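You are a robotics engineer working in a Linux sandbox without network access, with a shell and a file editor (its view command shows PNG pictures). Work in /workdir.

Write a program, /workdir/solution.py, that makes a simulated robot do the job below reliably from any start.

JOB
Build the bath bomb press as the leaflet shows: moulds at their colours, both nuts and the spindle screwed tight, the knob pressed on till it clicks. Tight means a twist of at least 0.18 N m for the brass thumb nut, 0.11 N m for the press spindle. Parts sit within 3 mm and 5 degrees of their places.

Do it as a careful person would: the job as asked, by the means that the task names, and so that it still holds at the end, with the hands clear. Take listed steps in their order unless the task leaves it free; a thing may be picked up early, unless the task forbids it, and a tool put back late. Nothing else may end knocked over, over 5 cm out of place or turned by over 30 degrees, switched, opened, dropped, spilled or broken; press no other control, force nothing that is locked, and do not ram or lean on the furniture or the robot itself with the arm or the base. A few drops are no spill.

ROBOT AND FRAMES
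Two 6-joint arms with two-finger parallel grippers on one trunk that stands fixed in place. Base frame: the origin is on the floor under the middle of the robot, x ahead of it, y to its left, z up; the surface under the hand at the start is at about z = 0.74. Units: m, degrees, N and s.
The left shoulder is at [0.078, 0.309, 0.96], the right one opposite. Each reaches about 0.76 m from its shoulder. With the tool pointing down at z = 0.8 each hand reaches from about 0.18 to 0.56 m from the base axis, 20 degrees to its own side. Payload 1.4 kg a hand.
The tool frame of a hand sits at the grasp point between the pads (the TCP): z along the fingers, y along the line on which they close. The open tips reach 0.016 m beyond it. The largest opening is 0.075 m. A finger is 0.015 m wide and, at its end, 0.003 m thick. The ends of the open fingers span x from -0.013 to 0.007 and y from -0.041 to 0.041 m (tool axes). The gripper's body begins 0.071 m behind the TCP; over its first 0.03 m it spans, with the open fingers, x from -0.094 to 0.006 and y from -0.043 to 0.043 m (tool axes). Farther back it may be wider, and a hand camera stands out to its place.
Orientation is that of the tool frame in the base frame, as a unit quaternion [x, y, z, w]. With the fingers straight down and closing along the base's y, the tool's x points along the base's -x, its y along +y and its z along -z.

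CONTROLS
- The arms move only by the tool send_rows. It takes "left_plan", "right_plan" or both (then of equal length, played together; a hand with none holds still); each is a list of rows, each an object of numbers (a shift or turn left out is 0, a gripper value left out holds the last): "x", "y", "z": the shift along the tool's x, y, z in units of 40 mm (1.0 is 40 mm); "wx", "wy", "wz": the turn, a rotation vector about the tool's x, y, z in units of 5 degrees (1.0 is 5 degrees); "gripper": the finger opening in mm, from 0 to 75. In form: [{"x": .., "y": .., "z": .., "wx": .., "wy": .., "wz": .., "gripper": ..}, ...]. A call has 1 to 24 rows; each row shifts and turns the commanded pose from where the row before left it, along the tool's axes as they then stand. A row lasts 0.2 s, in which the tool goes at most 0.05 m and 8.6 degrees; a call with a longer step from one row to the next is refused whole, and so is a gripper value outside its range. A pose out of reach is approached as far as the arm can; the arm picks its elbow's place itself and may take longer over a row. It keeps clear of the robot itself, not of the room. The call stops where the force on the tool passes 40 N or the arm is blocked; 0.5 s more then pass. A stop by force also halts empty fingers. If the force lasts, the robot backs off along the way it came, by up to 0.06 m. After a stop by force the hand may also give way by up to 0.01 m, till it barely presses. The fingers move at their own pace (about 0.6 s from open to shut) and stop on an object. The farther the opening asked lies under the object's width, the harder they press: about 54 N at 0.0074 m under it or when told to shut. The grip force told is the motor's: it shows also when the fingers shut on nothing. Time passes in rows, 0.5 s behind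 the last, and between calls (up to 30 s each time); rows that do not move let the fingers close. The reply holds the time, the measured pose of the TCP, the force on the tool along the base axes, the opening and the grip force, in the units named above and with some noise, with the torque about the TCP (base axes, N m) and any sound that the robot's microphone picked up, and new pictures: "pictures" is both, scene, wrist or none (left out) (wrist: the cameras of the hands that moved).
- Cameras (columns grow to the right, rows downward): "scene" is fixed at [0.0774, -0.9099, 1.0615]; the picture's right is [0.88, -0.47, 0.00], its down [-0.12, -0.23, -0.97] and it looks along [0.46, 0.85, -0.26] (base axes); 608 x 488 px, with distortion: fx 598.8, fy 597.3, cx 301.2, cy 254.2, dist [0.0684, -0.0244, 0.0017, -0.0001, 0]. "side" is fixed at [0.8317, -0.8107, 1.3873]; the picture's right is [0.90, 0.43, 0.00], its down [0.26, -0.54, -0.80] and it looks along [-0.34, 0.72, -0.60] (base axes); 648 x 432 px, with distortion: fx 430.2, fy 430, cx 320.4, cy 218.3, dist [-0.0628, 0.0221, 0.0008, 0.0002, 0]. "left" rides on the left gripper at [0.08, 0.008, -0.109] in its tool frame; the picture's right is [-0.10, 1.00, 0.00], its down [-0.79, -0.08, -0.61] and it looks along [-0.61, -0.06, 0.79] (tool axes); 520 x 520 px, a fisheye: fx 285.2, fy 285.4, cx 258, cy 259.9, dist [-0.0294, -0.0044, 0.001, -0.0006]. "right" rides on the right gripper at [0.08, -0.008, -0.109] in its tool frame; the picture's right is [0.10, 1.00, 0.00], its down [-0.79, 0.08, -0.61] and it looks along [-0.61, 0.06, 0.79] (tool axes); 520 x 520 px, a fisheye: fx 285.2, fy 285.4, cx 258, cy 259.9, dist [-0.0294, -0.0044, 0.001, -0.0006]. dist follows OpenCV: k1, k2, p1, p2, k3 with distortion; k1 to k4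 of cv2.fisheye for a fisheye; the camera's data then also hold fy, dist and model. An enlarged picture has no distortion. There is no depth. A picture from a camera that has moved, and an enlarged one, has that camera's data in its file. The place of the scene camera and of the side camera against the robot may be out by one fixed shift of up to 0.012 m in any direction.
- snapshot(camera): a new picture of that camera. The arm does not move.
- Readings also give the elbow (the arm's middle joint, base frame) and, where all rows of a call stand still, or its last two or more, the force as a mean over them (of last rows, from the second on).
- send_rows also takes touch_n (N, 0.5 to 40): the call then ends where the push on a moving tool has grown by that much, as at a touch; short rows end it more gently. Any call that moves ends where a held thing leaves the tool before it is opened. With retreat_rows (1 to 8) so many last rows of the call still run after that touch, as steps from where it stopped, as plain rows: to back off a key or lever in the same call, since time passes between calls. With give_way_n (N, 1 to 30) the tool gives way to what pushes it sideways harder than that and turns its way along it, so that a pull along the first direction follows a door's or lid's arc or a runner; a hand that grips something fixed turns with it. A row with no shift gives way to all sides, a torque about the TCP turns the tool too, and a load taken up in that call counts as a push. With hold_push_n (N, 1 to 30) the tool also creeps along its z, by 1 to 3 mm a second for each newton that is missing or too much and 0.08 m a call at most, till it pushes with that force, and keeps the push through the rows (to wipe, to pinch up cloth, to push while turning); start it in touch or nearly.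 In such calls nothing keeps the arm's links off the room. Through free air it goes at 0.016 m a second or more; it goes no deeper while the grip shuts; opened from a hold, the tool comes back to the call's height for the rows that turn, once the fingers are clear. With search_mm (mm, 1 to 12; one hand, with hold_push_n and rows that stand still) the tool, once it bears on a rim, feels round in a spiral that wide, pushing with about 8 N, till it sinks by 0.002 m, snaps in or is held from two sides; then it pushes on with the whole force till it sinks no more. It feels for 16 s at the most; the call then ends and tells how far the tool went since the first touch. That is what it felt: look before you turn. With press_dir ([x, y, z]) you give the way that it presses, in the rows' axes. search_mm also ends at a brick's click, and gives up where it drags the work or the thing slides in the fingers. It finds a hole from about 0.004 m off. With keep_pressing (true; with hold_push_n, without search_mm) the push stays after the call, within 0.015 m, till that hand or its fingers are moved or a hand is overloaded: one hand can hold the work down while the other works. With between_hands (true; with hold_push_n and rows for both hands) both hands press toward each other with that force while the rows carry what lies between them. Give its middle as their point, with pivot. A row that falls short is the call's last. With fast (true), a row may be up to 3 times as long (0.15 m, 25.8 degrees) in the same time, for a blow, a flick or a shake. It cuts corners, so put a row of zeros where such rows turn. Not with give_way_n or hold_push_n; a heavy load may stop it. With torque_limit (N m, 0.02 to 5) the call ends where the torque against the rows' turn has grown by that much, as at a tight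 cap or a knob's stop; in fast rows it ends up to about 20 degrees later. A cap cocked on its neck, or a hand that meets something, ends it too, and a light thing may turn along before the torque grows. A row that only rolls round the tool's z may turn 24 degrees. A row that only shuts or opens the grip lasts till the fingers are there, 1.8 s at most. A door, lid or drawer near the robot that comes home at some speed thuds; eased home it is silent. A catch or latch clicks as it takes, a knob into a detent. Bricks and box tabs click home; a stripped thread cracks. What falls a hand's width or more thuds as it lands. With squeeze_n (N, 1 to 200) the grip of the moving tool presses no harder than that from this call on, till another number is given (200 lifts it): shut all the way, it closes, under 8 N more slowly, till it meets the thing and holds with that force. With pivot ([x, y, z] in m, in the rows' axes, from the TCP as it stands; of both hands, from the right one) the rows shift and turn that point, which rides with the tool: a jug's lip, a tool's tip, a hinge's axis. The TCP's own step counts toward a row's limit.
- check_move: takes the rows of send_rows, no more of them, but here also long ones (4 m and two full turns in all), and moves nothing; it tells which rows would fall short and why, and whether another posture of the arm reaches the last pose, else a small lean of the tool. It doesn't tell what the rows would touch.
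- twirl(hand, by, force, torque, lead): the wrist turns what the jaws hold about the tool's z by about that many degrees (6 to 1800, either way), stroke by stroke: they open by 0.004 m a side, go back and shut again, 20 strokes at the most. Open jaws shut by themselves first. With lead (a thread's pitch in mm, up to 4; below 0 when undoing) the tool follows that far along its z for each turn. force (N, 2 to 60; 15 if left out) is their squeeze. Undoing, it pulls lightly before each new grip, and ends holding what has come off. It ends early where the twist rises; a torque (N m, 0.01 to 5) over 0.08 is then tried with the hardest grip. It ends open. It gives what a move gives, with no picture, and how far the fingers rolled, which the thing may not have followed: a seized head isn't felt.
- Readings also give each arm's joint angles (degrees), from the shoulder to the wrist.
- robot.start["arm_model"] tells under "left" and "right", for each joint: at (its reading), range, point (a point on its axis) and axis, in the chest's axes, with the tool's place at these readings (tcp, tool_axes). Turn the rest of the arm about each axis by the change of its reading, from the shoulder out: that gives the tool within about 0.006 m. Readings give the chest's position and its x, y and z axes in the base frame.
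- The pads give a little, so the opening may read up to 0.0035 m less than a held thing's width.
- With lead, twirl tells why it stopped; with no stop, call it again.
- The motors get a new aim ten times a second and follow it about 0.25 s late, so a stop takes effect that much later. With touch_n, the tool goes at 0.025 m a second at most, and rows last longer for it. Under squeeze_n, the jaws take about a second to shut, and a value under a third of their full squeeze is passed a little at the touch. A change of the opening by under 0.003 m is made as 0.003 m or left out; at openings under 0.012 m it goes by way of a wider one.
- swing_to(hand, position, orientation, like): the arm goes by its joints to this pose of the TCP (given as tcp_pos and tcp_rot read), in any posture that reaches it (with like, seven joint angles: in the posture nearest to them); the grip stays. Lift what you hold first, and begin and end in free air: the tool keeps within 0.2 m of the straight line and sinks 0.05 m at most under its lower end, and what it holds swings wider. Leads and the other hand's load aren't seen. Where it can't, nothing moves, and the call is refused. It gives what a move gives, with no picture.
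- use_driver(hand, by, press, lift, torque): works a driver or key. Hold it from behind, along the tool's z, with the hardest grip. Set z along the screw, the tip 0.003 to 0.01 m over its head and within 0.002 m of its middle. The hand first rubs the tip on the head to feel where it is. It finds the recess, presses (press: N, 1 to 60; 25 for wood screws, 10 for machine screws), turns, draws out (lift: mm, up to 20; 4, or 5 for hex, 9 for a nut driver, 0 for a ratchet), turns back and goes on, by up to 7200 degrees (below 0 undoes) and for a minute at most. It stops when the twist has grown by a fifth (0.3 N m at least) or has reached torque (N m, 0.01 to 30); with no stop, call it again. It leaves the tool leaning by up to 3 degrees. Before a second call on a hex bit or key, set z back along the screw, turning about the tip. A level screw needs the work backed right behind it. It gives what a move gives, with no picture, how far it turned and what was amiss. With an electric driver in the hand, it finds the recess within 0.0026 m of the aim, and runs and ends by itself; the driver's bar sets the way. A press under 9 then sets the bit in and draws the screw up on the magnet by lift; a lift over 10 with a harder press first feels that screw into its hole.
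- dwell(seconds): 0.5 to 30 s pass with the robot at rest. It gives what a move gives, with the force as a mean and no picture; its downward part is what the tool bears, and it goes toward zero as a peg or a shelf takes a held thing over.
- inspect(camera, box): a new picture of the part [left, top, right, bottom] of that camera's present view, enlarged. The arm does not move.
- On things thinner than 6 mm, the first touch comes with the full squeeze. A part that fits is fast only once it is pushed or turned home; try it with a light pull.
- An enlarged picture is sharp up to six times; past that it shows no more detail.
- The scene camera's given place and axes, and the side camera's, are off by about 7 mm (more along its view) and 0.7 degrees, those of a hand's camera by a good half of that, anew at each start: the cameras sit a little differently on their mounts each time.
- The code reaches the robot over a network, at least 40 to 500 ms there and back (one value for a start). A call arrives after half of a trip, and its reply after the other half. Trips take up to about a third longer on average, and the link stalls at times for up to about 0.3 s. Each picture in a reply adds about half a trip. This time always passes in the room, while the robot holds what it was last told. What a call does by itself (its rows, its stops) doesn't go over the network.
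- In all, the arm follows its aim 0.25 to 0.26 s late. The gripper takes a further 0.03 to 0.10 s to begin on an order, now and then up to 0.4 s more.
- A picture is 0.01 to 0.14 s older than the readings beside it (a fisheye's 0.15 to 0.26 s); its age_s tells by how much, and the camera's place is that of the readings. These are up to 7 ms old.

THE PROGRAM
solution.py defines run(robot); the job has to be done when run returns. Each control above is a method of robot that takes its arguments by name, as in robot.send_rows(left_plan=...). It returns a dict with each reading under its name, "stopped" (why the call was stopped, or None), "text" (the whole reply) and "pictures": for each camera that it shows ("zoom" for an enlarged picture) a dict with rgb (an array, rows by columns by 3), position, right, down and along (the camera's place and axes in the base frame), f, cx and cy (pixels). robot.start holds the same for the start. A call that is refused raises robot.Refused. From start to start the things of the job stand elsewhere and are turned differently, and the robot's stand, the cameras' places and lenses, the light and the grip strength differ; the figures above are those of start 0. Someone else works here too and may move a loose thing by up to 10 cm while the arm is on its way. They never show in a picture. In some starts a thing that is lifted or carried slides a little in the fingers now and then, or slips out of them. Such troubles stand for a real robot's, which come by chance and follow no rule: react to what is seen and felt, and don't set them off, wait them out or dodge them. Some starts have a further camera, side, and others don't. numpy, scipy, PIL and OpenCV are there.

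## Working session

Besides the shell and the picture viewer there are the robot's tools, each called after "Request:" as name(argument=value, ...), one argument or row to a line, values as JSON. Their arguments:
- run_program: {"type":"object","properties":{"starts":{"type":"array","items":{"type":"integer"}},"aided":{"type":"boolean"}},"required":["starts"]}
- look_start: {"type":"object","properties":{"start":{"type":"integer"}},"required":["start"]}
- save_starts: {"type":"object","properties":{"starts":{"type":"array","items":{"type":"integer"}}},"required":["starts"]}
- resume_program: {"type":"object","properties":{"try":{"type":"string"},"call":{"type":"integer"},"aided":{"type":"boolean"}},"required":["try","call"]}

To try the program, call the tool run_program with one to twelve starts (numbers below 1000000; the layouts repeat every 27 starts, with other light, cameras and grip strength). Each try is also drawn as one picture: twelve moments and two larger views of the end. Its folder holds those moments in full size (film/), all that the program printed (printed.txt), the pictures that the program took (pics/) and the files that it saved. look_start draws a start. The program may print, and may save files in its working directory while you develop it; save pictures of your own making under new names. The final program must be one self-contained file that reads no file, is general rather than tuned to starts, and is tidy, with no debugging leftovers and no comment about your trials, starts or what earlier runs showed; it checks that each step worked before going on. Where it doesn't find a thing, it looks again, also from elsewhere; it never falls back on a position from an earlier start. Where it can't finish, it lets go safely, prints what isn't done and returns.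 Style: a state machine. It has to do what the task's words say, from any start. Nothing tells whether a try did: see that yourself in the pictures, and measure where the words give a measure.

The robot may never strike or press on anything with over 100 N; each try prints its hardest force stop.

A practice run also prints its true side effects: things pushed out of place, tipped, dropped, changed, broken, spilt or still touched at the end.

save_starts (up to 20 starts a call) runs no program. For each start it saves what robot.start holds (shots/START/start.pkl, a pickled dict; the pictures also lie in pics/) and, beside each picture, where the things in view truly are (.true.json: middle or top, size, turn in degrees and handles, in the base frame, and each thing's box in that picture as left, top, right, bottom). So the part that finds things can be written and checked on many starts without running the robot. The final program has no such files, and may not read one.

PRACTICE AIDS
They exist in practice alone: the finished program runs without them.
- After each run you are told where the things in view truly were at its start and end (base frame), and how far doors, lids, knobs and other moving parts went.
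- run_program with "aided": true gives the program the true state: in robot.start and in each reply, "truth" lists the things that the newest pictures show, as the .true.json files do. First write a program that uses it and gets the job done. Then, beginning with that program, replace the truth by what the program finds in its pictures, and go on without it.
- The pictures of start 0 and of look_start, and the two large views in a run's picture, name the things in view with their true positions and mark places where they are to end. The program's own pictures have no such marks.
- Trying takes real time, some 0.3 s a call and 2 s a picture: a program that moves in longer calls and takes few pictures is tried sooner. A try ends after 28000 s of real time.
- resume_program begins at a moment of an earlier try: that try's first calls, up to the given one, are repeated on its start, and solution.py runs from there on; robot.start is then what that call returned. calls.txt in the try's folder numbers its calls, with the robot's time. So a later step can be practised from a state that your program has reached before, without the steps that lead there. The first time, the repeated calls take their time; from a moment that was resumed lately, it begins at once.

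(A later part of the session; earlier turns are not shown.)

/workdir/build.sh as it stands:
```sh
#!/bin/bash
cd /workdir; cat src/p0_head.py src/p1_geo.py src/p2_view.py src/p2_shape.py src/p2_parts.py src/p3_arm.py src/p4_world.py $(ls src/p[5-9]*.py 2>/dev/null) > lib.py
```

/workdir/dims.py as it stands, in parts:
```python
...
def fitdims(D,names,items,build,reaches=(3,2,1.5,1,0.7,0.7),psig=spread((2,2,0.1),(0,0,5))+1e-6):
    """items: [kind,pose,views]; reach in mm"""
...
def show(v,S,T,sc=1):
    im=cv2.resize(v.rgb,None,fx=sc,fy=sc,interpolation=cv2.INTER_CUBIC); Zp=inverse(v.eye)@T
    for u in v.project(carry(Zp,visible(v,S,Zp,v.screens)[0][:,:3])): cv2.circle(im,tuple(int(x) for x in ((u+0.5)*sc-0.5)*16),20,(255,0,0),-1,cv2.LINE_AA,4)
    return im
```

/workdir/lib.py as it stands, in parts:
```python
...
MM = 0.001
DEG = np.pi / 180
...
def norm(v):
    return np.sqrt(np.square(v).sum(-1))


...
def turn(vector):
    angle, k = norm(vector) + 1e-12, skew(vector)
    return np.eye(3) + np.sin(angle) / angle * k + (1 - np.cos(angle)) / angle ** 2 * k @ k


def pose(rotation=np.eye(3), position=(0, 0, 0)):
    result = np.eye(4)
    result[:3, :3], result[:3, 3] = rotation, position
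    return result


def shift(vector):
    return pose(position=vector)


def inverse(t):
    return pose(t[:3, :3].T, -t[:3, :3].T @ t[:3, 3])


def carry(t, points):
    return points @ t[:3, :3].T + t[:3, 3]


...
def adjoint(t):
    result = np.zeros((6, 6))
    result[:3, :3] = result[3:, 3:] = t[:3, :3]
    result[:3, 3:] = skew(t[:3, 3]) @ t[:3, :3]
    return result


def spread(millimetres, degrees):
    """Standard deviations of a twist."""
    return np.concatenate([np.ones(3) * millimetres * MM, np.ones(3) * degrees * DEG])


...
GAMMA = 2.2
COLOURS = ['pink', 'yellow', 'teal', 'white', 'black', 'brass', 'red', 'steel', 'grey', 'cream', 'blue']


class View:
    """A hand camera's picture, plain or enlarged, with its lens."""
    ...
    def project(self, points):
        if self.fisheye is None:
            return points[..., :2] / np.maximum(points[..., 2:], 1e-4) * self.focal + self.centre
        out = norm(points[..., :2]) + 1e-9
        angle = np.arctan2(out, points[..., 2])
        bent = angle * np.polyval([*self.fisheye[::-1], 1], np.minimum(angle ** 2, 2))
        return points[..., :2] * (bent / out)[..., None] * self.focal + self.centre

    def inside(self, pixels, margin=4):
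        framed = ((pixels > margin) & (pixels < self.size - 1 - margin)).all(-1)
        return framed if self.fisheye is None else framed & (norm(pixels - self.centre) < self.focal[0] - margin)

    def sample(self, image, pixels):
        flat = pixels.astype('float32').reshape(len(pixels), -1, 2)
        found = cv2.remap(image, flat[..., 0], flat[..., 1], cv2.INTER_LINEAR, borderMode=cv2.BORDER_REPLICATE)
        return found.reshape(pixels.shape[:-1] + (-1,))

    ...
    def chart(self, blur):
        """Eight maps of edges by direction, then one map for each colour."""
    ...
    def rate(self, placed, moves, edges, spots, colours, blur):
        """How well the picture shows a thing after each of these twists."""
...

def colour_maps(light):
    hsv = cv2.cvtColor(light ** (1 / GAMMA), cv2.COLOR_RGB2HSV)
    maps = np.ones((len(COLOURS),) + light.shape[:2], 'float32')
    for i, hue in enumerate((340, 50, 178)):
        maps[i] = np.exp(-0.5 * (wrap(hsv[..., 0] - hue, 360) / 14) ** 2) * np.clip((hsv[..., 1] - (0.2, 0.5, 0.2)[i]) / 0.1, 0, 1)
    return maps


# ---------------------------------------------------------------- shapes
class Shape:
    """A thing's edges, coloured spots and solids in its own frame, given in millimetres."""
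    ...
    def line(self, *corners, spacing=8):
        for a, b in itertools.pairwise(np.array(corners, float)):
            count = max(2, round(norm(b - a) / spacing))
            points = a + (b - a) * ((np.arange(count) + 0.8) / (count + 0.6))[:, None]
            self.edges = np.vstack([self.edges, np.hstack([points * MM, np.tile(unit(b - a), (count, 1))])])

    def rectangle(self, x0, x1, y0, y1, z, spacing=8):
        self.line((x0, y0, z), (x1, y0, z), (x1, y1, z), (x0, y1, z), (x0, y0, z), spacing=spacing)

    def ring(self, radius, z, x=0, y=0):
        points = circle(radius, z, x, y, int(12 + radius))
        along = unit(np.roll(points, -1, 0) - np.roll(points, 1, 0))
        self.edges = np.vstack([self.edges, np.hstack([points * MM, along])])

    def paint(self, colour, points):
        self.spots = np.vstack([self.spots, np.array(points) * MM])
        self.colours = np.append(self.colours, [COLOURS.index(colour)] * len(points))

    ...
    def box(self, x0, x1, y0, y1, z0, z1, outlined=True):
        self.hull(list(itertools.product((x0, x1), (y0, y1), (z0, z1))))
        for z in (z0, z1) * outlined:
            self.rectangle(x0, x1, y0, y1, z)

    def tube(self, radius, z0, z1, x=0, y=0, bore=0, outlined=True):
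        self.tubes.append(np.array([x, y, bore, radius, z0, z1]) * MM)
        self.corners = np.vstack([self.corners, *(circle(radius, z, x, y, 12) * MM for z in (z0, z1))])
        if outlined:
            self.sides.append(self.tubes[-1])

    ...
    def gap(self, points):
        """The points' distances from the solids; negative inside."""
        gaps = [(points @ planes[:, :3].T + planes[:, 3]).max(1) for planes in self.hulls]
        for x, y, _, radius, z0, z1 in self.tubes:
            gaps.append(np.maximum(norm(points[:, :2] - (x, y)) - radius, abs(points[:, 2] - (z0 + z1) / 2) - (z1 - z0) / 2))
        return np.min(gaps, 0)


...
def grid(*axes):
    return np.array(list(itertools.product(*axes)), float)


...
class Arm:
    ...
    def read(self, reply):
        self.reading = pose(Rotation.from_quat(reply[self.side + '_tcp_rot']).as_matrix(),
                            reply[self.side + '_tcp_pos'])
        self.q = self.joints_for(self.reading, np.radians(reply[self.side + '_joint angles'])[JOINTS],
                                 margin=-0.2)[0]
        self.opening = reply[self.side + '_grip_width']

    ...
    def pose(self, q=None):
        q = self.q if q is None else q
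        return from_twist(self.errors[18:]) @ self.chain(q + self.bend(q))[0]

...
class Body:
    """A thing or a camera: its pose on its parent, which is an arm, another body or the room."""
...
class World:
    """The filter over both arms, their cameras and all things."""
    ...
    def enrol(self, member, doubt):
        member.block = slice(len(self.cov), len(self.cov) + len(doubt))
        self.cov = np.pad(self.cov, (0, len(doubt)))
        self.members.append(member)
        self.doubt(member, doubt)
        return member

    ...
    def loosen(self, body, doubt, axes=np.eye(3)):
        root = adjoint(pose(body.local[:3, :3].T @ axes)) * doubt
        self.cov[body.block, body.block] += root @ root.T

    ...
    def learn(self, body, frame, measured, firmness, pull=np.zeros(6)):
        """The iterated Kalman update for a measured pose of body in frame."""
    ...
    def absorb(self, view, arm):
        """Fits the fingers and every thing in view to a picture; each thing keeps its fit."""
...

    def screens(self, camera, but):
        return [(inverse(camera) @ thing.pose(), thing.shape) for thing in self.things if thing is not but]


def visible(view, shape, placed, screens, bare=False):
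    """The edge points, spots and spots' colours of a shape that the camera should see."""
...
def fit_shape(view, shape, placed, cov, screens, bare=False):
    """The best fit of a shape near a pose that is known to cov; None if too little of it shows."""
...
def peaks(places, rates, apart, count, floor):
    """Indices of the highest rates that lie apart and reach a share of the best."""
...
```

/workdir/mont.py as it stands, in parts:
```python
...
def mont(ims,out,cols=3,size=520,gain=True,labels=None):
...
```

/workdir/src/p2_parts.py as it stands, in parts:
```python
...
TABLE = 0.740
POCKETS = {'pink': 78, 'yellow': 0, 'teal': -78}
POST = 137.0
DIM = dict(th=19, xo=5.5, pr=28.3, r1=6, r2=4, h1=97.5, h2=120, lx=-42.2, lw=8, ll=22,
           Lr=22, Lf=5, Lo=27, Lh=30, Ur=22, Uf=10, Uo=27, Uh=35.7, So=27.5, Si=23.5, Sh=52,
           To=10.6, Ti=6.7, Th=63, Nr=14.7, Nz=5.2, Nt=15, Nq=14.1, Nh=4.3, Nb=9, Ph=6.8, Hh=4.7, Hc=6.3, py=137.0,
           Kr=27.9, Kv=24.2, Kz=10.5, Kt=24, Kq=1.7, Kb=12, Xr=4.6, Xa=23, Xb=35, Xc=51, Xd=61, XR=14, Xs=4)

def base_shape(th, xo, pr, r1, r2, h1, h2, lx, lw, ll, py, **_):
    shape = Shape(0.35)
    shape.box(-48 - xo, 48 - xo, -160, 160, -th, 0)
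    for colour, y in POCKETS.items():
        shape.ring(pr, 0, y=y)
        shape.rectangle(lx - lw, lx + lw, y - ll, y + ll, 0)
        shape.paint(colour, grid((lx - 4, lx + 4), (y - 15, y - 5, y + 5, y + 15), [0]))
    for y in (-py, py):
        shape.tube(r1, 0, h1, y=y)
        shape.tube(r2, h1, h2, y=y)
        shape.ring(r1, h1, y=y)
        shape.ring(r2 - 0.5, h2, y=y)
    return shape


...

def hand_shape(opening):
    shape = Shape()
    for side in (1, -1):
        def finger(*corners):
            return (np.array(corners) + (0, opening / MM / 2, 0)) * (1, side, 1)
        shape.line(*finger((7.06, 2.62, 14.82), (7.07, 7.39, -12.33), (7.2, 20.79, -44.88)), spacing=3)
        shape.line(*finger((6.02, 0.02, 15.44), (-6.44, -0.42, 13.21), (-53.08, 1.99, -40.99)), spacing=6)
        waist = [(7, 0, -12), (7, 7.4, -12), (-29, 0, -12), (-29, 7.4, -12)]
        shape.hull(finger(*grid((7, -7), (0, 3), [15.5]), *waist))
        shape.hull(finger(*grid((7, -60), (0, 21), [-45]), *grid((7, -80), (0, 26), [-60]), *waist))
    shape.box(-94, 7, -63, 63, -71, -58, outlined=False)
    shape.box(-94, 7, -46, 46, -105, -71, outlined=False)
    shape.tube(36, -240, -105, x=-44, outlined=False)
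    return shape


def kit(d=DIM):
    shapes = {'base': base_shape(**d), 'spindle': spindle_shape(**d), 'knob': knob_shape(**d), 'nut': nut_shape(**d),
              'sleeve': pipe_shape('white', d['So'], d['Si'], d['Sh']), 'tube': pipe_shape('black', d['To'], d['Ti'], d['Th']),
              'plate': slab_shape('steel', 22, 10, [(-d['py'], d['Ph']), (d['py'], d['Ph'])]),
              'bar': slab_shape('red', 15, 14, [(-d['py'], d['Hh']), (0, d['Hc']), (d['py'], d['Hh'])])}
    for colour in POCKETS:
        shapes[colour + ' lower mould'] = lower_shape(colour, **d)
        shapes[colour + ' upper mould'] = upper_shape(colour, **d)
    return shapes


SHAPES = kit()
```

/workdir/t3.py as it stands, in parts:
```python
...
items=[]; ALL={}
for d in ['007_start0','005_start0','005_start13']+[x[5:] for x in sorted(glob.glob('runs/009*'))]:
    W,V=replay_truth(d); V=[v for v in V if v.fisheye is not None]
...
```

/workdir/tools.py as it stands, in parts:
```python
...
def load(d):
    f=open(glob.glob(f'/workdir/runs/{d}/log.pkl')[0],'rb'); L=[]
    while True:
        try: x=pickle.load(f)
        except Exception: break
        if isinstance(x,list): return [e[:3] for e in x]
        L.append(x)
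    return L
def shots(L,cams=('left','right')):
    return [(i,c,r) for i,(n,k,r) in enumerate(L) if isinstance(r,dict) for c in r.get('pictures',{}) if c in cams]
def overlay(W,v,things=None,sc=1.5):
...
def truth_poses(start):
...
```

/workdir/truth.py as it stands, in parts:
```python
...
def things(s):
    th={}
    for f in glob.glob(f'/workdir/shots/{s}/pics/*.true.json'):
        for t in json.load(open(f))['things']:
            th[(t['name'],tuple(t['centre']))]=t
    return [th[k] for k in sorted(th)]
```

View /workdir/v/a.png

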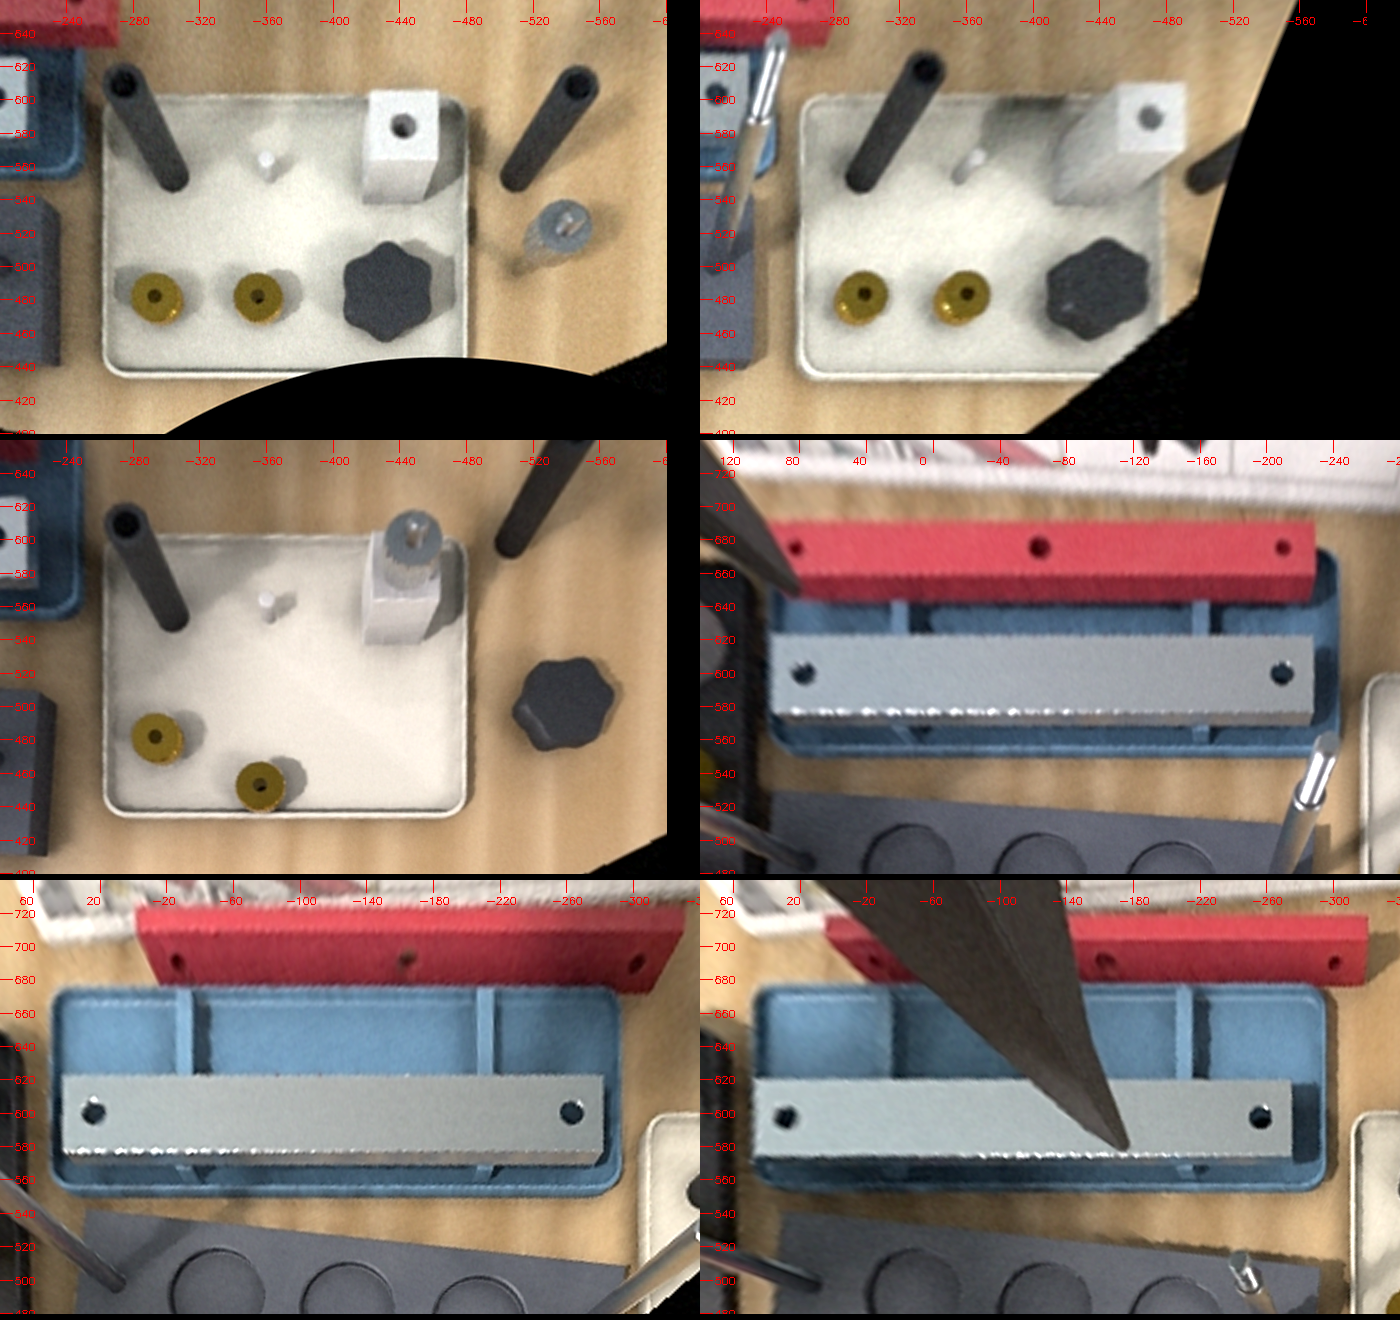

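```bash
cd /workdir; python3 - <<'E'
s=open('src/p2_parts.py').read()
a=s.index('DIM = dict('); b=s.index('def base_shape')
s=s[:a]+'''DIM = dict(th=17.7, xo=5.5, pr=28.3, r1=5.9, r2=3.9, h1=97.4, h2=120, lx=-42.3, lw=8, ll=22,
           Lr=21.9, Lf=5, Lo=27, Lh=30, Ur=21.9, Uf=9.5, Uo=27, Uh=35.3, So=27.4, Si=23.9, Sh=52,
           To=10.5, Ti=6.6, Th=63, Nr=14.5, Nz=5.3, Nt=15, Nq=14.2, Nh=4.2, Nb=9, Ph=6.7, Hh=4.6, Hc=6.3, py=137.0,
           Kr=27.9, Kv=24.2, Kz=10.5, Kt=24, Kq=1.7, Kb=12, Xr=4.6, Xa=23, Xb=35, Xc=51, Xd=61, XR=14, Xs=4,
           Cx=85, Cy=110, Ch=12, Qx=41, Qy=-66, Qw=20, Qh=36, Gx=41, Gy=72, Gr=4.5, Gh=18, Bx=60, By=171, Bh=14, Ry=90)


'''+s[b:]
s=s.replace('def hand_shape','''def tray_shape(colour, x, y, height):
    shape = Shape()
    shape.box(-x, x, -y, y, 0, 3.5, outlined=False)
    for side in (1, -1):
        shape.box(side * x, side * (x - 5), -y, y, 0, height, outlined=False)
        shape.box(-x, x, side * y, side * (y - 5), 0, height, outlined=False)
        shape.line((side * x, 10 - y, height + 0.5), (side * x, y - 10, height + 0.5))
        shape.line((10 - x, side * y, height + 0.5), (x - 10, side * y, height + 0.5))
    shape.paint(colour, grid(np.linspace(12 - x, x - 12, 4), np.linspace(12 - y, y - 12, 6), [4]))
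    return shape


def cream_tray_shape(Cx, Cy, Ch, Qx, Qy, Qw, Qh, Gx, Gy, Gr, Gh, **_):
    shape = tray_shape('cream', Cx, Cy, Ch)
    shape.box(Qx - Qw, Qx + Qw, Qy - Qw, Qy + Qw, 4, Qh)
    shape.ring(6.5, Qh, Qx, Qy)
    for y in (Gy, Gy - 60):
        shape.tube(Gr, 4, Gh, Gx, y)
        shape.ring(Gr, Gh, Gx, y)
    return shape


def blue_tray_shape(Bx, By, Bh, Ry, **_):
    shape = tray_shape('blue', Bx, By, Bh)
    for y in (-Ry, Ry):
        shape.box(4 - Bx, Bx - 4, y - 4, y + 4, 4, 15.5, outlined=False)
        shape.rectangle(4 - Bx, Bx - 4, y - 4, y + 4, 16)
    return shape


def hand_shape''').replace("shapes = {'base'","shapes = {'cream tray': cream_tray_shape(**d), 'blue tray': blue_tray_shape(**d), 'base'")
open('src/p2_parts.py','w').write(s)
E
./build.sh; cat > t4.py <<'E'
from dims import *
ci=[];bi=[];sp=[]
for st,sh in ((43,0),(41,0),(28,-0.05),(32,-0.1),(33,0.05),(51,0),(49,-0.1)):
    W,V=pickle.load(open(f'/tmp/WV{st}.pkl','rb'))
    for lst,k,p in ((ci,'cream tray',(0.519,-0.372+sh,0.74)),(bi,'blue tray',(0.615,-0.07+sh,0.74))):
        vs=[v for v in V if norm(v.eye[:3,3]-p)<0.42]
        for v in vs: v.__dict__.setdefault('others',{})[len(lst)]=W.screens(v.eye,None)
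        lst.append([k,shift(p),vs])
P=spread((2,2,0.05),(0.01,0.01,1))
D=fitdims(DIM,'Cx Cy Ch Qx Qy Qw Qh Gx Gy Gr Gh'.split(),ci,kit,(4,3,3,2,1.5,1,1),P); print([c[1][:2,3]*1000 for c in ci])
D=fitdims(D,'Bx By Bh Ry'.split(),bi,kit,(4,3,3,2,1.5,1,1),P); print([c[1][:2,3]*1000 for c in bi])
S=kit(D); pick=lambda it,n:[v for v in it[2] if v.arm.side=='right'][n]
mont([show(pick(ci[0],3),S['cream tray'],ci[0][1],2)[:520,260:780],show(pick(ci[1],2),S['cream tray'],ci[1][1],2)[:520,:520],show(pick(bi[2],1),S['blue tray'],bi[2][1],2)[:520,200:720]],'v/a.png',3,520)
E
export OMP_NUM_THREADS=1; python3 t4.py
```

```text
med mm 0.29 {'Cx': 85.62, 'Cy': 110.51, 'Ch': 9.47, 'Qx': 40.07, 'Qy': -65.32, 'Qw': 18.05, 'Qh': 43.16, 'Gx': 39.13, 'Gy': 70.0, 'Gr': 3.92, 'Gh': 19.37}
[array([ 519.74, -370.48]), array([ 519.85, -370.41]), array([ 520.18, -420.67]), array([ 519.75, -470.56]), array([ 519.71, -320.56]), array([ 519.89, -370.53]), array([ 519.83, -470.88])]
med mm 0.66 {'Bx': 60.0, 'By': 172.36, 'Bh': 12.94, 'Ry': 89.95}
[array([614.81, -70.02]), array([616.73, -70.63]), array([ 614.95, -121.17]), array([ 613.99, -170.61]), array([614.63, -19.7 ]), array([616.77, -70.6 ]), array([ 614.5 , -170.67])]
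```

View /workdir/v/a.png

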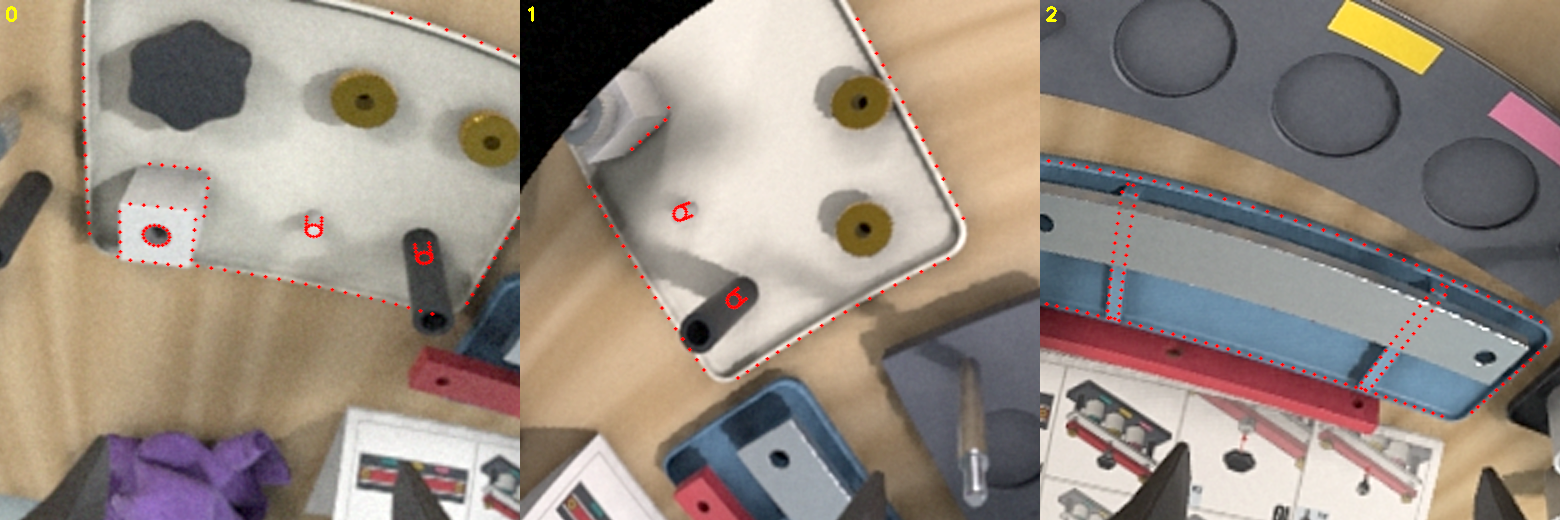

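```bash
cd /workdir; sed -i 's/Cx=85, Cy=110, Ch=12, Qx=41, Qy=-66, Qw=20, Qh=36, Gx=41, Gy=72, Gr=4.5, Gh=18, Bx=60, By=171, Bh=14/Cx=85.5, Cy=110.5, Ch=9.5, Qx=40, Qy=-65, Qw=18, Qh=43.5, Gx=40, Gy=70, Gr=4, Gh=19, Bx=60, By=172, Bh=13/' src/p2_parts.py; ./build.sh; cat > t4.py <<'E'
from dims import *
from collections import defaultdict
C=defaultdict(list); sh={43:0,41:0,28:-0.05,32:-0.1,33:0.05,51:0,49:-0.1}
def feat(l):
    g=np.log(l)/GAMMA; return np.c_[g[:,0]-g[:,1],g[:,2]-g[:,1],g.mean(1)]
for f in sorted(glob.glob('/tmp/WV*.pkl')):
    W,V=pickle.load(open(f,'rb')); st=int(f[-6:-4]); items=[(t.name,t.shape,t.local,t) for t in W.things]
    if st in sh: items+=[(k,SHAPES[k],shift(p),None) for k,p in (('cream tray',(0.52,-0.37+sh[st],0.74)),('blue tray',(0.615,-0.07+sh[st],0.74)))]
    if st==27: items+=[('spindle',SHAPES['spindle'],shift((0.603,-0.5012,0.74)),None),('knob',SHAPES['knob'],shift((0.4805,-0.4305,0.744)),None)]
    refs=[]
    for v in V:
        ref=np.median(feat(v.light[395:500:3,200:330:3].reshape(-1,3)),0); refs.append(ref); top=np.log(np.percentile(v.light[40:300:4,100:420:4].mean(2),90))/GAMMA
        for k,S,T,t in items:
            Zp=inverse(v.eye)@T
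            if norm(Zp[:3,3])>0.42: continue
            e,s,c=visible(v,S,Zp,v.screens+W.screens(v.eye,t))
            if len(s)<4: continue
            x=feat(v.sample(v.light,v.project(carry(Zp,s))))
            for cc,xx in zip(c,x): C[COLOURS[cc],k.split()[-2] if 'mould' in k else k].append(np.r_[xx,xx[:2]-ref[:2],xx[2]-top,xx[2]-ref[2]])
        for nm,P in (('table',grid((0.25,0.3,0.36),np.arange(-0.4,0.3,0.1),[0.74])),('basetop',carry(W.things[0].local,grid((0.035,),np.arange(-0.11,0.12,0.04),[0]))),('blacktray',np.array([t.local[:3,3]+[-0.035,0.03,0] for t in W.things if 'upper' in t.name and t.local[2,3]>0.742]))):
            u=v.project(carry(inverse(v.eye),P)); u=u[v.inside(u)&(u[:,1]<215)]
            if len(u):
                for xx in feat(v.sample(v.light,u)): C['-',nm].append(np.r_[xx,xx[:2]-ref[:2],xx[2]-top,xx[2]-ref[2]])
    refs=np.array(refs); print(st,np.median(refs[[v.arm.side=='left' for v in V]],0),np.median(refs[[v.arm.side=='right' for v in V]],0),refs[[v.arm.side=='right' for v in V]].std(0))
for k in sorted(C):
    a=np.array(C[k]); p=np.percentile(a,[8,50,92],0); print('%-22s'%(' '.join(k)),*['%5.2f±%.2f'%(p[1,j],(p[2,j]-p[0,j])/2.8) for j in range(7)])
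E
export OMP_NUM_THREADS=1; python3 t4.py
```

```text
27 [0.02 0.04 3.68] [0.02 0.02 3.46] [0.01 0.01 0.15]
28 [ 0.02 -0.01  3.82] [ 0.03 -0.01  3.64] [0.01 0.   0.15]
29 [0.01 0.01 3.59] [-0.1   0.05  3.48] [0.01 0.01 0.14]
32 [-0.04  0.03  3.51] [ 0.02 -0.01  3.55] [0.01 0.   0.07]
33 [ 0.14 -0.06  3.65] [ 0.03 -0.02  3.71] [0.01 0.   0.06]
36 [ 0.06 -0.02  3.81] [ 0.09 -0.03  3.59] [0.01 0.   0.05]
41 [0.02 0.05 3.62] [0.03 0.04 3.49] [0.01 0.   0.16]
43 [-0.03  0.06  3.68] [-0.    0.02  3.83] [0.01 0.01 0.11]
46 [0.02 0.   3.7 ] [0.03 0.03 3.24] [0.01 0.01 0.2 ]
49 [ 0.   -0.02  3.69] [ 0.05 -0.06  3.84] [0.01 0.01 0.05]
51 [0.03 0.03 3.68] [ 0.05 -0.01  3.7 ] [0.01 0.02 0.02]
52 [-0.01  0.03  3.74] [ 0.01 -0.03  3.84] [0.01 0.01 0.1 ]
- basetop              -0.03±0.06  0.07±0.04  4.14±0.19 -0.05±0.02  0.07±0.03 -0.83±0.19  0.53±0.21
- blacktray             0.00±0.06  0.05±0.04  3.94±0.21 -0.01±0.03  0.04±0.02 -1.00±0.20  0.26±0.20
- table                 0.18±0.04 -0.30±0.05  4.72±0.24  0.17±0.02 -0.32±0.04 -0.19±0.22  0.99±0.28
black knob             -0.04±0.02  0.05±0.01  3.72±0.11 -0.06±0.03  0.03±0.01 -1.23±0.17  0.23±0.17
black tube              0.04±0.08 -0.07±0.09  3.75±0.36  0.01±0.06 -0.07±0.09 -1.22±0.35  0.09±0.35
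blue blue tray         -0.29±0.07  0.17±0.04  4.03±0.33 -0.33±0.06  0.19±0.03 -1.00±0.31  0.37±0.36
brass nut               0.22±0.04 -1.08±0.09  3.82±0.17  0.19±0.03 -1.08±0.08 -1.16±0.16  0.14±0.17
cream cream tray        0.05±0.02 -0.10±0.03  4.87±0.29  0.01±0.02 -0.10±0.01 -0.08±0.28  1.17±0.30
pink base               0.60±0.04  0.24±0.03  4.72±0.21  0.58±0.02  0.24±0.02 -0.26±0.22  1.08±0.18
pink lower              0.70±0.10  0.25±0.05  4.49±0.34  0.68±0.09  0.24±0.04 -0.47±0.32  0.71±0.34
pink upper              0.59±0.05  0.23±0.04  4.91±0.38  0.57±0.04  0.23±0.03 -0.03±0.36  1.16±0.41
red bar                 0.92±0.09  0.07±0.06  4.34±0.20  0.89±0.08  0.08±0.04 -0.75±0.20  0.75±0.23
steel plate            -0.05±0.05  0.01±0.04  4.67±0.13 -0.07±0.03  0.00±0.02 -0.30±0.13  1.05±0.21
steel spindle          -0.05±0.02  0.03±0.02  4.31±0.10 -0.07±0.02  0.01±0.02 -0.62±0.16  0.80±0.18
teal base              -1.07±0.11  0.03±0.03  4.32±0.21 -1.09±0.12  0.03±0.02 -0.64±0.19  0.68±0.24
teal lower             -1.22±0.22  0.02±0.03  4.07±0.37 -1.24±0.21  0.01±0.02 -0.88±0.37  0.33±0.38
teal upper             -1.06±0.30  0.03±0.06  4.55±0.42 -1.09±0.30  0.01±0.05 -0.40±0.42  0.85±0.43
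white sleeve            0.01±0.04 -0.02±0.04  4.89±0.32 -0.00±0.02 -0.03±0.03 -0.06±0.30  1.22±0.32
yellow base             0.17±0.04 -1.29±0.11  4.52±0.17  0.15±0.01 -1.30±0.10 -0.44±0.19  0.92±0.23
yellow lower            0.22±0.05 -1.58±0.33  4.31±0.38  0.20±0.04 -1.60±0.34 -0.61±0.38  0.59±0.38
yellow upper            0.17±0.05 -1.30±0.24  4.63±0.38  0.15±0.02 -1.33±0.23 -0.32±0.38  0.89±0.41
```

```bash
cd /workdir; python3 - <<'E'
s=open('src/p2_view.py').read()
s=s.replace("""COLOURS = ['pink', 'yellow', 'teal', 'white', 'black', 'brass', 'red', 'steel', 'grey', 'cream', 'blue']
""","""# Against the grey gripper: log red/green, log blue/green, their spreads, least and most log brightness.
PALETTE = {'pink': (0.61, 0.24, 0.12, 0.05, -9, 9), 'yellow': (0.17, -1.45, 0.06, 0.35, -9, 9),
           'teal': (-1.15, 0.02, 0.3, 0.06, -9, 9), 'red': (0.89, 0.08, 0.12, 0.05, -9, 9),
           'brass': (0.19, -1.0, 0.07, 0.22, -9, 9), 'blue': (-0.33, 0.19, 0.08, 0.05, -9, 9),
           'white': (0.0, -0.02, 0.04, 0.05, 0.55, 9), 'cream': (0.01, -0.1, 0.03, 0.03, 0.4, 9),
           'black': (-0.02, -0.02, 0.07, 0.09, -9, 0.7), 'steel': (-0.06, 0.01, 0.045, 0.04, 0.2, 9)}
COLOURS = list(PALETTE)
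""")
s=s[:s.index('def colour_maps')]+'''def colour_maps(light):
    logs = np.log(light) / GAMMA
    logs -= np.median(logs[395:500:3, 200:330:3], axis=(0, 1))
    red, blue, level = logs[..., 0] - logs[..., 1], logs[..., 2] - logs[..., 1], logs.mean(2)
    return np.array([np.clip(0.5 + 3 * np.minimum(level - least, most - level), 0, 1)
                     / (1 + ((((red - r) / dr) ** 2 + ((blue - b) / db) ** 2) / 7) ** 2)
                     for r, b, dr, db, least, most in PALETTE.values()])
'''
open('src/p2_view.py','w').write(s)
s=open('src/p2_parts.py').read()
s=s.replace("shape.box(-48 - xo, 48 - xo, -160, 160, -th, 0)","shape.box(-48 - xo, 48 - xo, -160, 160, -th, 0)")
open('src/p2_parts.py','w').write(s)
s=open('src/p4_world.py').read()
s=s.replace('''    def screens(self, camera, but):
        return [(inverse(camera) @ thing.pose(), thing.shape) for thing in self.things if thing is not but]
''','''    def screens(self, camera, but=None):
        return [(inverse(camera) @ thing.pose(), thing.shape) for thing in self.things if thing is not but]

    def find(self, names, views):
        """Searches the pictures for things that lie about; returns the bodies made for those found."""
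        claims, found = [], []
        for view in views:
            view.eye = view.arm.pose(view.q) @ view.arm.camera.local
        for name in dict.fromkeys(names):
            leads = [lead for view in views for lead in sweep(view, name, names.count(name) + 2)]
            places = np.array([place[:3, 3] for _, place, _ in leads])
            for i in peaks(places, np.array([lead[0] for lead in leads]), 6 * MM, 3 * names.count(name) + 3, 0.4) if leads else ():
                claims.append((*self.evidence(name, *leads[i][1:], views), name, *leads[i][1:]))
        for merit, fits, name, place, doubt in sorted(claims, key=lambda claim: -claim[0]):
            wanted = names.count(name) > sum(body.name == name for body in found)
            if merit > 0.5 and wanted and not any(overlap(SHAPES[name], place, other) for other in self.things):
                body = self.enrol(Body(name, SHAPES[name], None, place), np.zeros(6))
                self.loosen(body, doubt)
                for view, fit in fits:
                    soften = np.linalg.inv(np.eye(6) + fit.firmness * spread(1.5, 0.5) ** 2)
                    self.learn(body, None, view.eye @ fit.placed, soften @ fit.firmness, soften @ fit.pull)
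                body.merit = merit
                self.things.append(body)
                found.append(body)
        return found

    def evidence(self, name, place, doubt, views):
        """How well all pictures together bear out a thing at this place, and the fits that do."""
        root = adjoint(pose(place[:3, :3].T)) * doubt
        fits = [(view, fit_shape(view, SHAPES[name], inverse(view.eye) @ place, root @ root.T,
                                 view.screens + self.screens(view.eye))) for view in views]
        fits = [(view, fit) for view, fit in fits if fit]
        weights = np.array([fit.count / norm(fit.placed[:3, 3]) ** 3 for _, fit in fits])
        merit = weights @ [fit.merit() for _, fit in fits] / (weights.sum() + 1e-9)
        return merit, [(view, fit) for view, fit in fits if fit.merit() > 0.5]


def overlap(shape, place, other):
    """Whether a shape at this place would stand well inside another thing."""
    if 'tray' in other.name or not shape.mass:
        return False
    core = (shape.corners + shape.corners.mean(0)) / 2
    return other.shape.gap(carry(inverse(other.pose()) @ place, core)).min() < -2 * MM


def resting_poses(name):
    """The ways a thing may stand: its pose over a point of the table, with the doubt that goes with it."""
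    if name in ('plate', 'bar'):
        return [(pose(turn(yaw * DEG * Z), (0, 0, TABLE + 15 * MM)), spread((3, 4, 4), (1.5, 2, 2))) for yaw in range(-8, 9, 4)]
    if 'tray' in name:
        return [(pose(turn(yaw * DEG * Z), (0, 0, TABLE)), spread((3, 3, 0.3), (0.1, 0.1, 2))) for yaw in range(-8, 9, 4)]
    if name == 'knob':
        return [(pose(turn(yaw * DEG * Z), (0, 0, TABLE + 2 * MM)), spread(3, (1, 1, 8))) for yaw in (0, 20, 40)]
    return [(shift((0, 0, TABLE + (4 if name == 'spindle' else 2) * MM)), spread(3, (1, 1, 0)))]


def sweep(view, name, count):
    """The likeliest places of a thing on the table, by one picture."""
    shape, leads = SHAPES[name], []
    steps = grid(*[np.arange(-28, 29, 4) * MM] * 2, [0])
    tint = view.chart(2)[8 + shape.colours[0]]
    for (rest, doubt), tile in itertools.product(resting_poses(name), grid(np.arange(0.24, 0.75, 0.06), np.arange(-0.69, 0.52, 0.06), [0])):
        placed = inverse(view.eye) @ shift(tile) @ rest
        moves = np.hstack([steps @ rest[:3, :3], 0 * steps])
        pixels = view.project(carry(placed, shape.spots[::3] + moves[::2, None, :3]))
        if norm(placed[:3, 3]) > 0.42 or (view.sample(tint, pixels)[..., 0] * view.inside(pixels)).mean(1).max() < 0.25:
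            continue
        edges, spots, colours = visible(view, shape, placed, view.screens)
        if len(edges) >= 0.3 * len(shape.edges) and len(spots) >= 4:
            rates = view.rate(placed, moves, edges[::1 + len(edges) // 90], spots, colours, 2)
            leads += [(rates[i], shift(tile + steps[i]) @ rest, doubt) for i in peaks(steps, rates, 10 * MM, 2, 0.8)]
    rates = np.array([lead[0] for lead in leads])
    return [leads[i] for i in peaks(np.array([lead[1][:3, 3] for lead in leads]), rates, 6 * MM, count, 0.5)] if leads else []
''')
open('src/p4_world.py','w').write(s)
E
./build.sh; cat > t5.py <<'E'
from lib import *
from tools import *
import sys,time
NAMES=[c+k for c in POCKETS for k in(' lower mould',' upper mould')]+['sleeve']*3+['tube']*2+['nut']*2+['plate','bar','spindle','knob']
for d in sorted(glob.glob('runs/009*')):
    if sys.argv[1:] and d[-2:] not in sys.argv: continue
    L=load(d[5:]); W=World(L[0][2]); t0=time.time(); V=[]
    base=W.enrol(Body('base',SHAPES['base'],None,shift((0.47,-0.08,0.759))@pose(turn(Z*np.pi*(d[-2:]=='51')))),spread((15,45,0.1),(0.05,0.05,4))); W.things.append(base)
    for i,c,r in shots(L):
        if i==0: continue
        for a in W.arms: a.read(r)
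        v=View(r['pictures'][c]); a=W.arms[c=='right']; W.absorb(v,a); V.append(v)
    F=W.find(NAMES,V); F+=W.find(['cream tray','blue tray'],V)
    T=truth_poses(int(d[-2:])); G=T[0][1]@inverse(base.local); out=[]
    for b in F:
        p=(G@b.local)[:3,3]; c=[t[:3,3] for k,t in T if k==b.name]
        e=min([p-x for x in c],key=norm) if c else p
        if norm(e)>0.004 or b.merit<0.65: out.append('%s %.2f %s'%(b.name[:10],b.merit,(e*1000).round().astype(int)))
    print(d[-2:],'%.0fs'%(time.time()-t0),len(F),'; '.join(out))
E
export OMP_NUM_THREADS=1; python3 t5.py 27 28 29 32 33 36 > /tmp/o1 & python3 t5.py 41 43 46 49 51 52 > /tmp/o2; wait; cat /tmp/o1 /tmp/o2
```

```text
27 39s 18 sleeve 0.75 [-2  2  3]; knob 0.62 [ 482 -429  742]; cream tray 0.89 [ 519 -370  740]; blue tray 0.70 [626 -71 740]
28 37s 18 knob 0.65 [ 481 -481  743]; bar 0.54 [-6  1 15]; cream tray 0.90 [ 520 -421  740]; blue tray 0.81 [ 620 -119  740]
29 37s 18 bar 0.86 [ 2 -1 10]; sleeve 0.77 [-1  2  3]; knob 0.59 [ 471 -507  740]; cream tray 0.88 [ 520 -370  740]; blue tray 0.76 [616 -70 740]
32 37s 19 teal upper 0.79 [-4  2 -1]; tube 0.78 [ 4  0 -1]; spindle 0.66 [ 597 -551  743]; knob 0.59 [ 483 -529  745]; cream tray 0.89 [ 521 -470  740]; blue tray 0.82 [ 617 -169  740]
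33 35s 19 spindle 0.76 [ 587 -419  742]; knob 0.63 [ 482 -380  742]; cream tray 0.91 [ 520 -320  740]; blue tray 0.84 [617 -18 740]
36 35s 18 spindle 0.73 [ 550 -492  740]; knob 0.60 [ 467 -511  739]; cream tray 0.86 [ 517 -371  740]; blue tray 0.72 [627 -70 740]
41 41s 18 knob 0.61 [ 499 -535  737]; blue tray 0.81 [626 -71 740]; cream tray 0.72 [ 518 -370  740]
43 36s 19 spindle 0.78 [ 504 -516  741]; knob 0.62 [ 482 -430  742]; cream tray 0.87 [ 520 -371  740]; blue tray 0.68 [621 -71 740]
46 36s 18 teal upper 0.84 [-3  3 -1]; sleeve 0.84 [-3  3  0]; knob 0.53 [ 471 -505  743]; blue tray 0.72 [ 626 -119  740]; cream tray 0.62 [ 513 -447  740]
49 37s 19 yellow upp 0.88 [ 2 -2 -5]; pink upper 0.83 [ 3 -3 -6]; sleeve 0.81 [ 3 -5 -7]; sleeve 0.80 [ 1 -4 -3]; yellow low 0.77 [ 2 -5 -5]; pink lower 0.77 [ 1 -2 -5]; teal lower 0.74 [ 2 -2 -5]; spindle 0.74 [ 495 -620  740]; teal upper 0.71 [ 2 -6 -7]; sleeve 0.67 [-3 -7 -3]; knob 0.64 [ 475 -557  743]; cream tray 0.87 [ 520 -472  740]; blue tray 0.77 [ 619 -170  740]
51 36s 18 pink upper 0.90 [ 3  2 -2]; bar 0.87 [ 2 -1 -4]; teal upper 0.80 [3 3 1]; tube 0.75 [-3 -1 -3]; knob 0.59 [ 456 -463  742]; cream tray 0.84 [ 517 -371  740]; blue tray 0.71 [611 -70 740]
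52 39s 19 sleeve 0.87 [ 3 -2 -2]; pink upper 0.83 [ 3  0 -2]; teal upper 0.80 [ 3  0 -3]; spindle 0.72 [ 577 -572  744]; knob 0.64 [ 476 -609  741]; cream tray 0.85 [ 517 -471  740]; blue tray 0.79 [ 611 -171  740]
```

```bash
cd /workdir; cat > t6.py <<'E'
from dims import *
ims=[]
for st in (27,28,29,41,46,51):
    W,V=pickle.load(open(f'/tmp/WV{st}.pkl','rb')); V=[v for v in V if v.arm.side=='right']
    for v in V: v.eye=v.eye
    out=[]
    for v in V:
        for r,p,db in sweep(v,'spindle',2):
            if p[1,3]<-0.25: m,f=W.evidence('spindle',p,db,V); out.append((m,v.i,r,p[:2,3]*1000,['%.2f/%.2f'%(x.share,x.colour) for _,x in f]))
    for o in sorted(out,key=lambda o:-o[0])[:2]: print(st,'%.2f %d %.2f'%o[:3],*o[3:])
    v=V[3]; ims.append(np.vstack([cv2.resize(v.rgb[20:200,60:420],None,fx=1.45,fy=1.45),cv2.resize((v.chart(1)[8+COLOURS.index('steel')][20:200,60:420,None].repeat(3,2)*255).astype('uint8'),None,fx=1.45,fy=1.45)]))
mont(ims,'v/a.png',3,520,gain=False)
E
export OMP_NUM_THREADS=1; python3 t6.py
```

```text
27 0.76 6 0.36 [ 600. -498.] ['0.66/0.91', '0.80/0.90', '0.83/0.90', '0.73/0.94']
27 0.75 5 0.38 [ 596. -502.] ['0.69/0.90', '0.80/0.90', '0.82/0.90', '0.73/0.92']
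28 0.82 6 0.31 [ 592. -614.] ['0.77/0.91', '0.87/0.90', '0.84/0.74']
28 0.82 4 0.36 [ 588. -614.] ['0.76/0.92', '0.87/0.90', '0.85/0.74']
29 0.65 6 0.32 [ 596. -442.] ['0.74/0.97', '0.64/0.95', '0.69/0.88', '0.61/0.90']
29 0.65 4 0.40 [ 592. -442.] ['0.77/0.97', '0.63/0.95', '0.69/0.88', '0.61/0.90']
41 0.59 6 0.39 [ 564. -438.] ['0.51/0.96', '0.59/0.88', '0.60/0.88', '0.62/0.94']
41 0.58 5 0.32 [ 564. -434.] ['0.51/0.95', '0.58/0.87', '0.60/0.88', '0.60/0.94']
46 0.33 4 0.40 [ 528. -510.] []
46 0.31 6 0.22 [ 536. -514.] []
51 0.66 5 0.36 [ 544. -458.] ['0.63/0.88', '0.76/0.98', '0.58/0.95', '0.73/0.89']
51 0.66 4 0.36 [ 540. -462.] ['0.64/0.89', '0.74/0.98', '0.57/0.95', '0.72/0.89']
```

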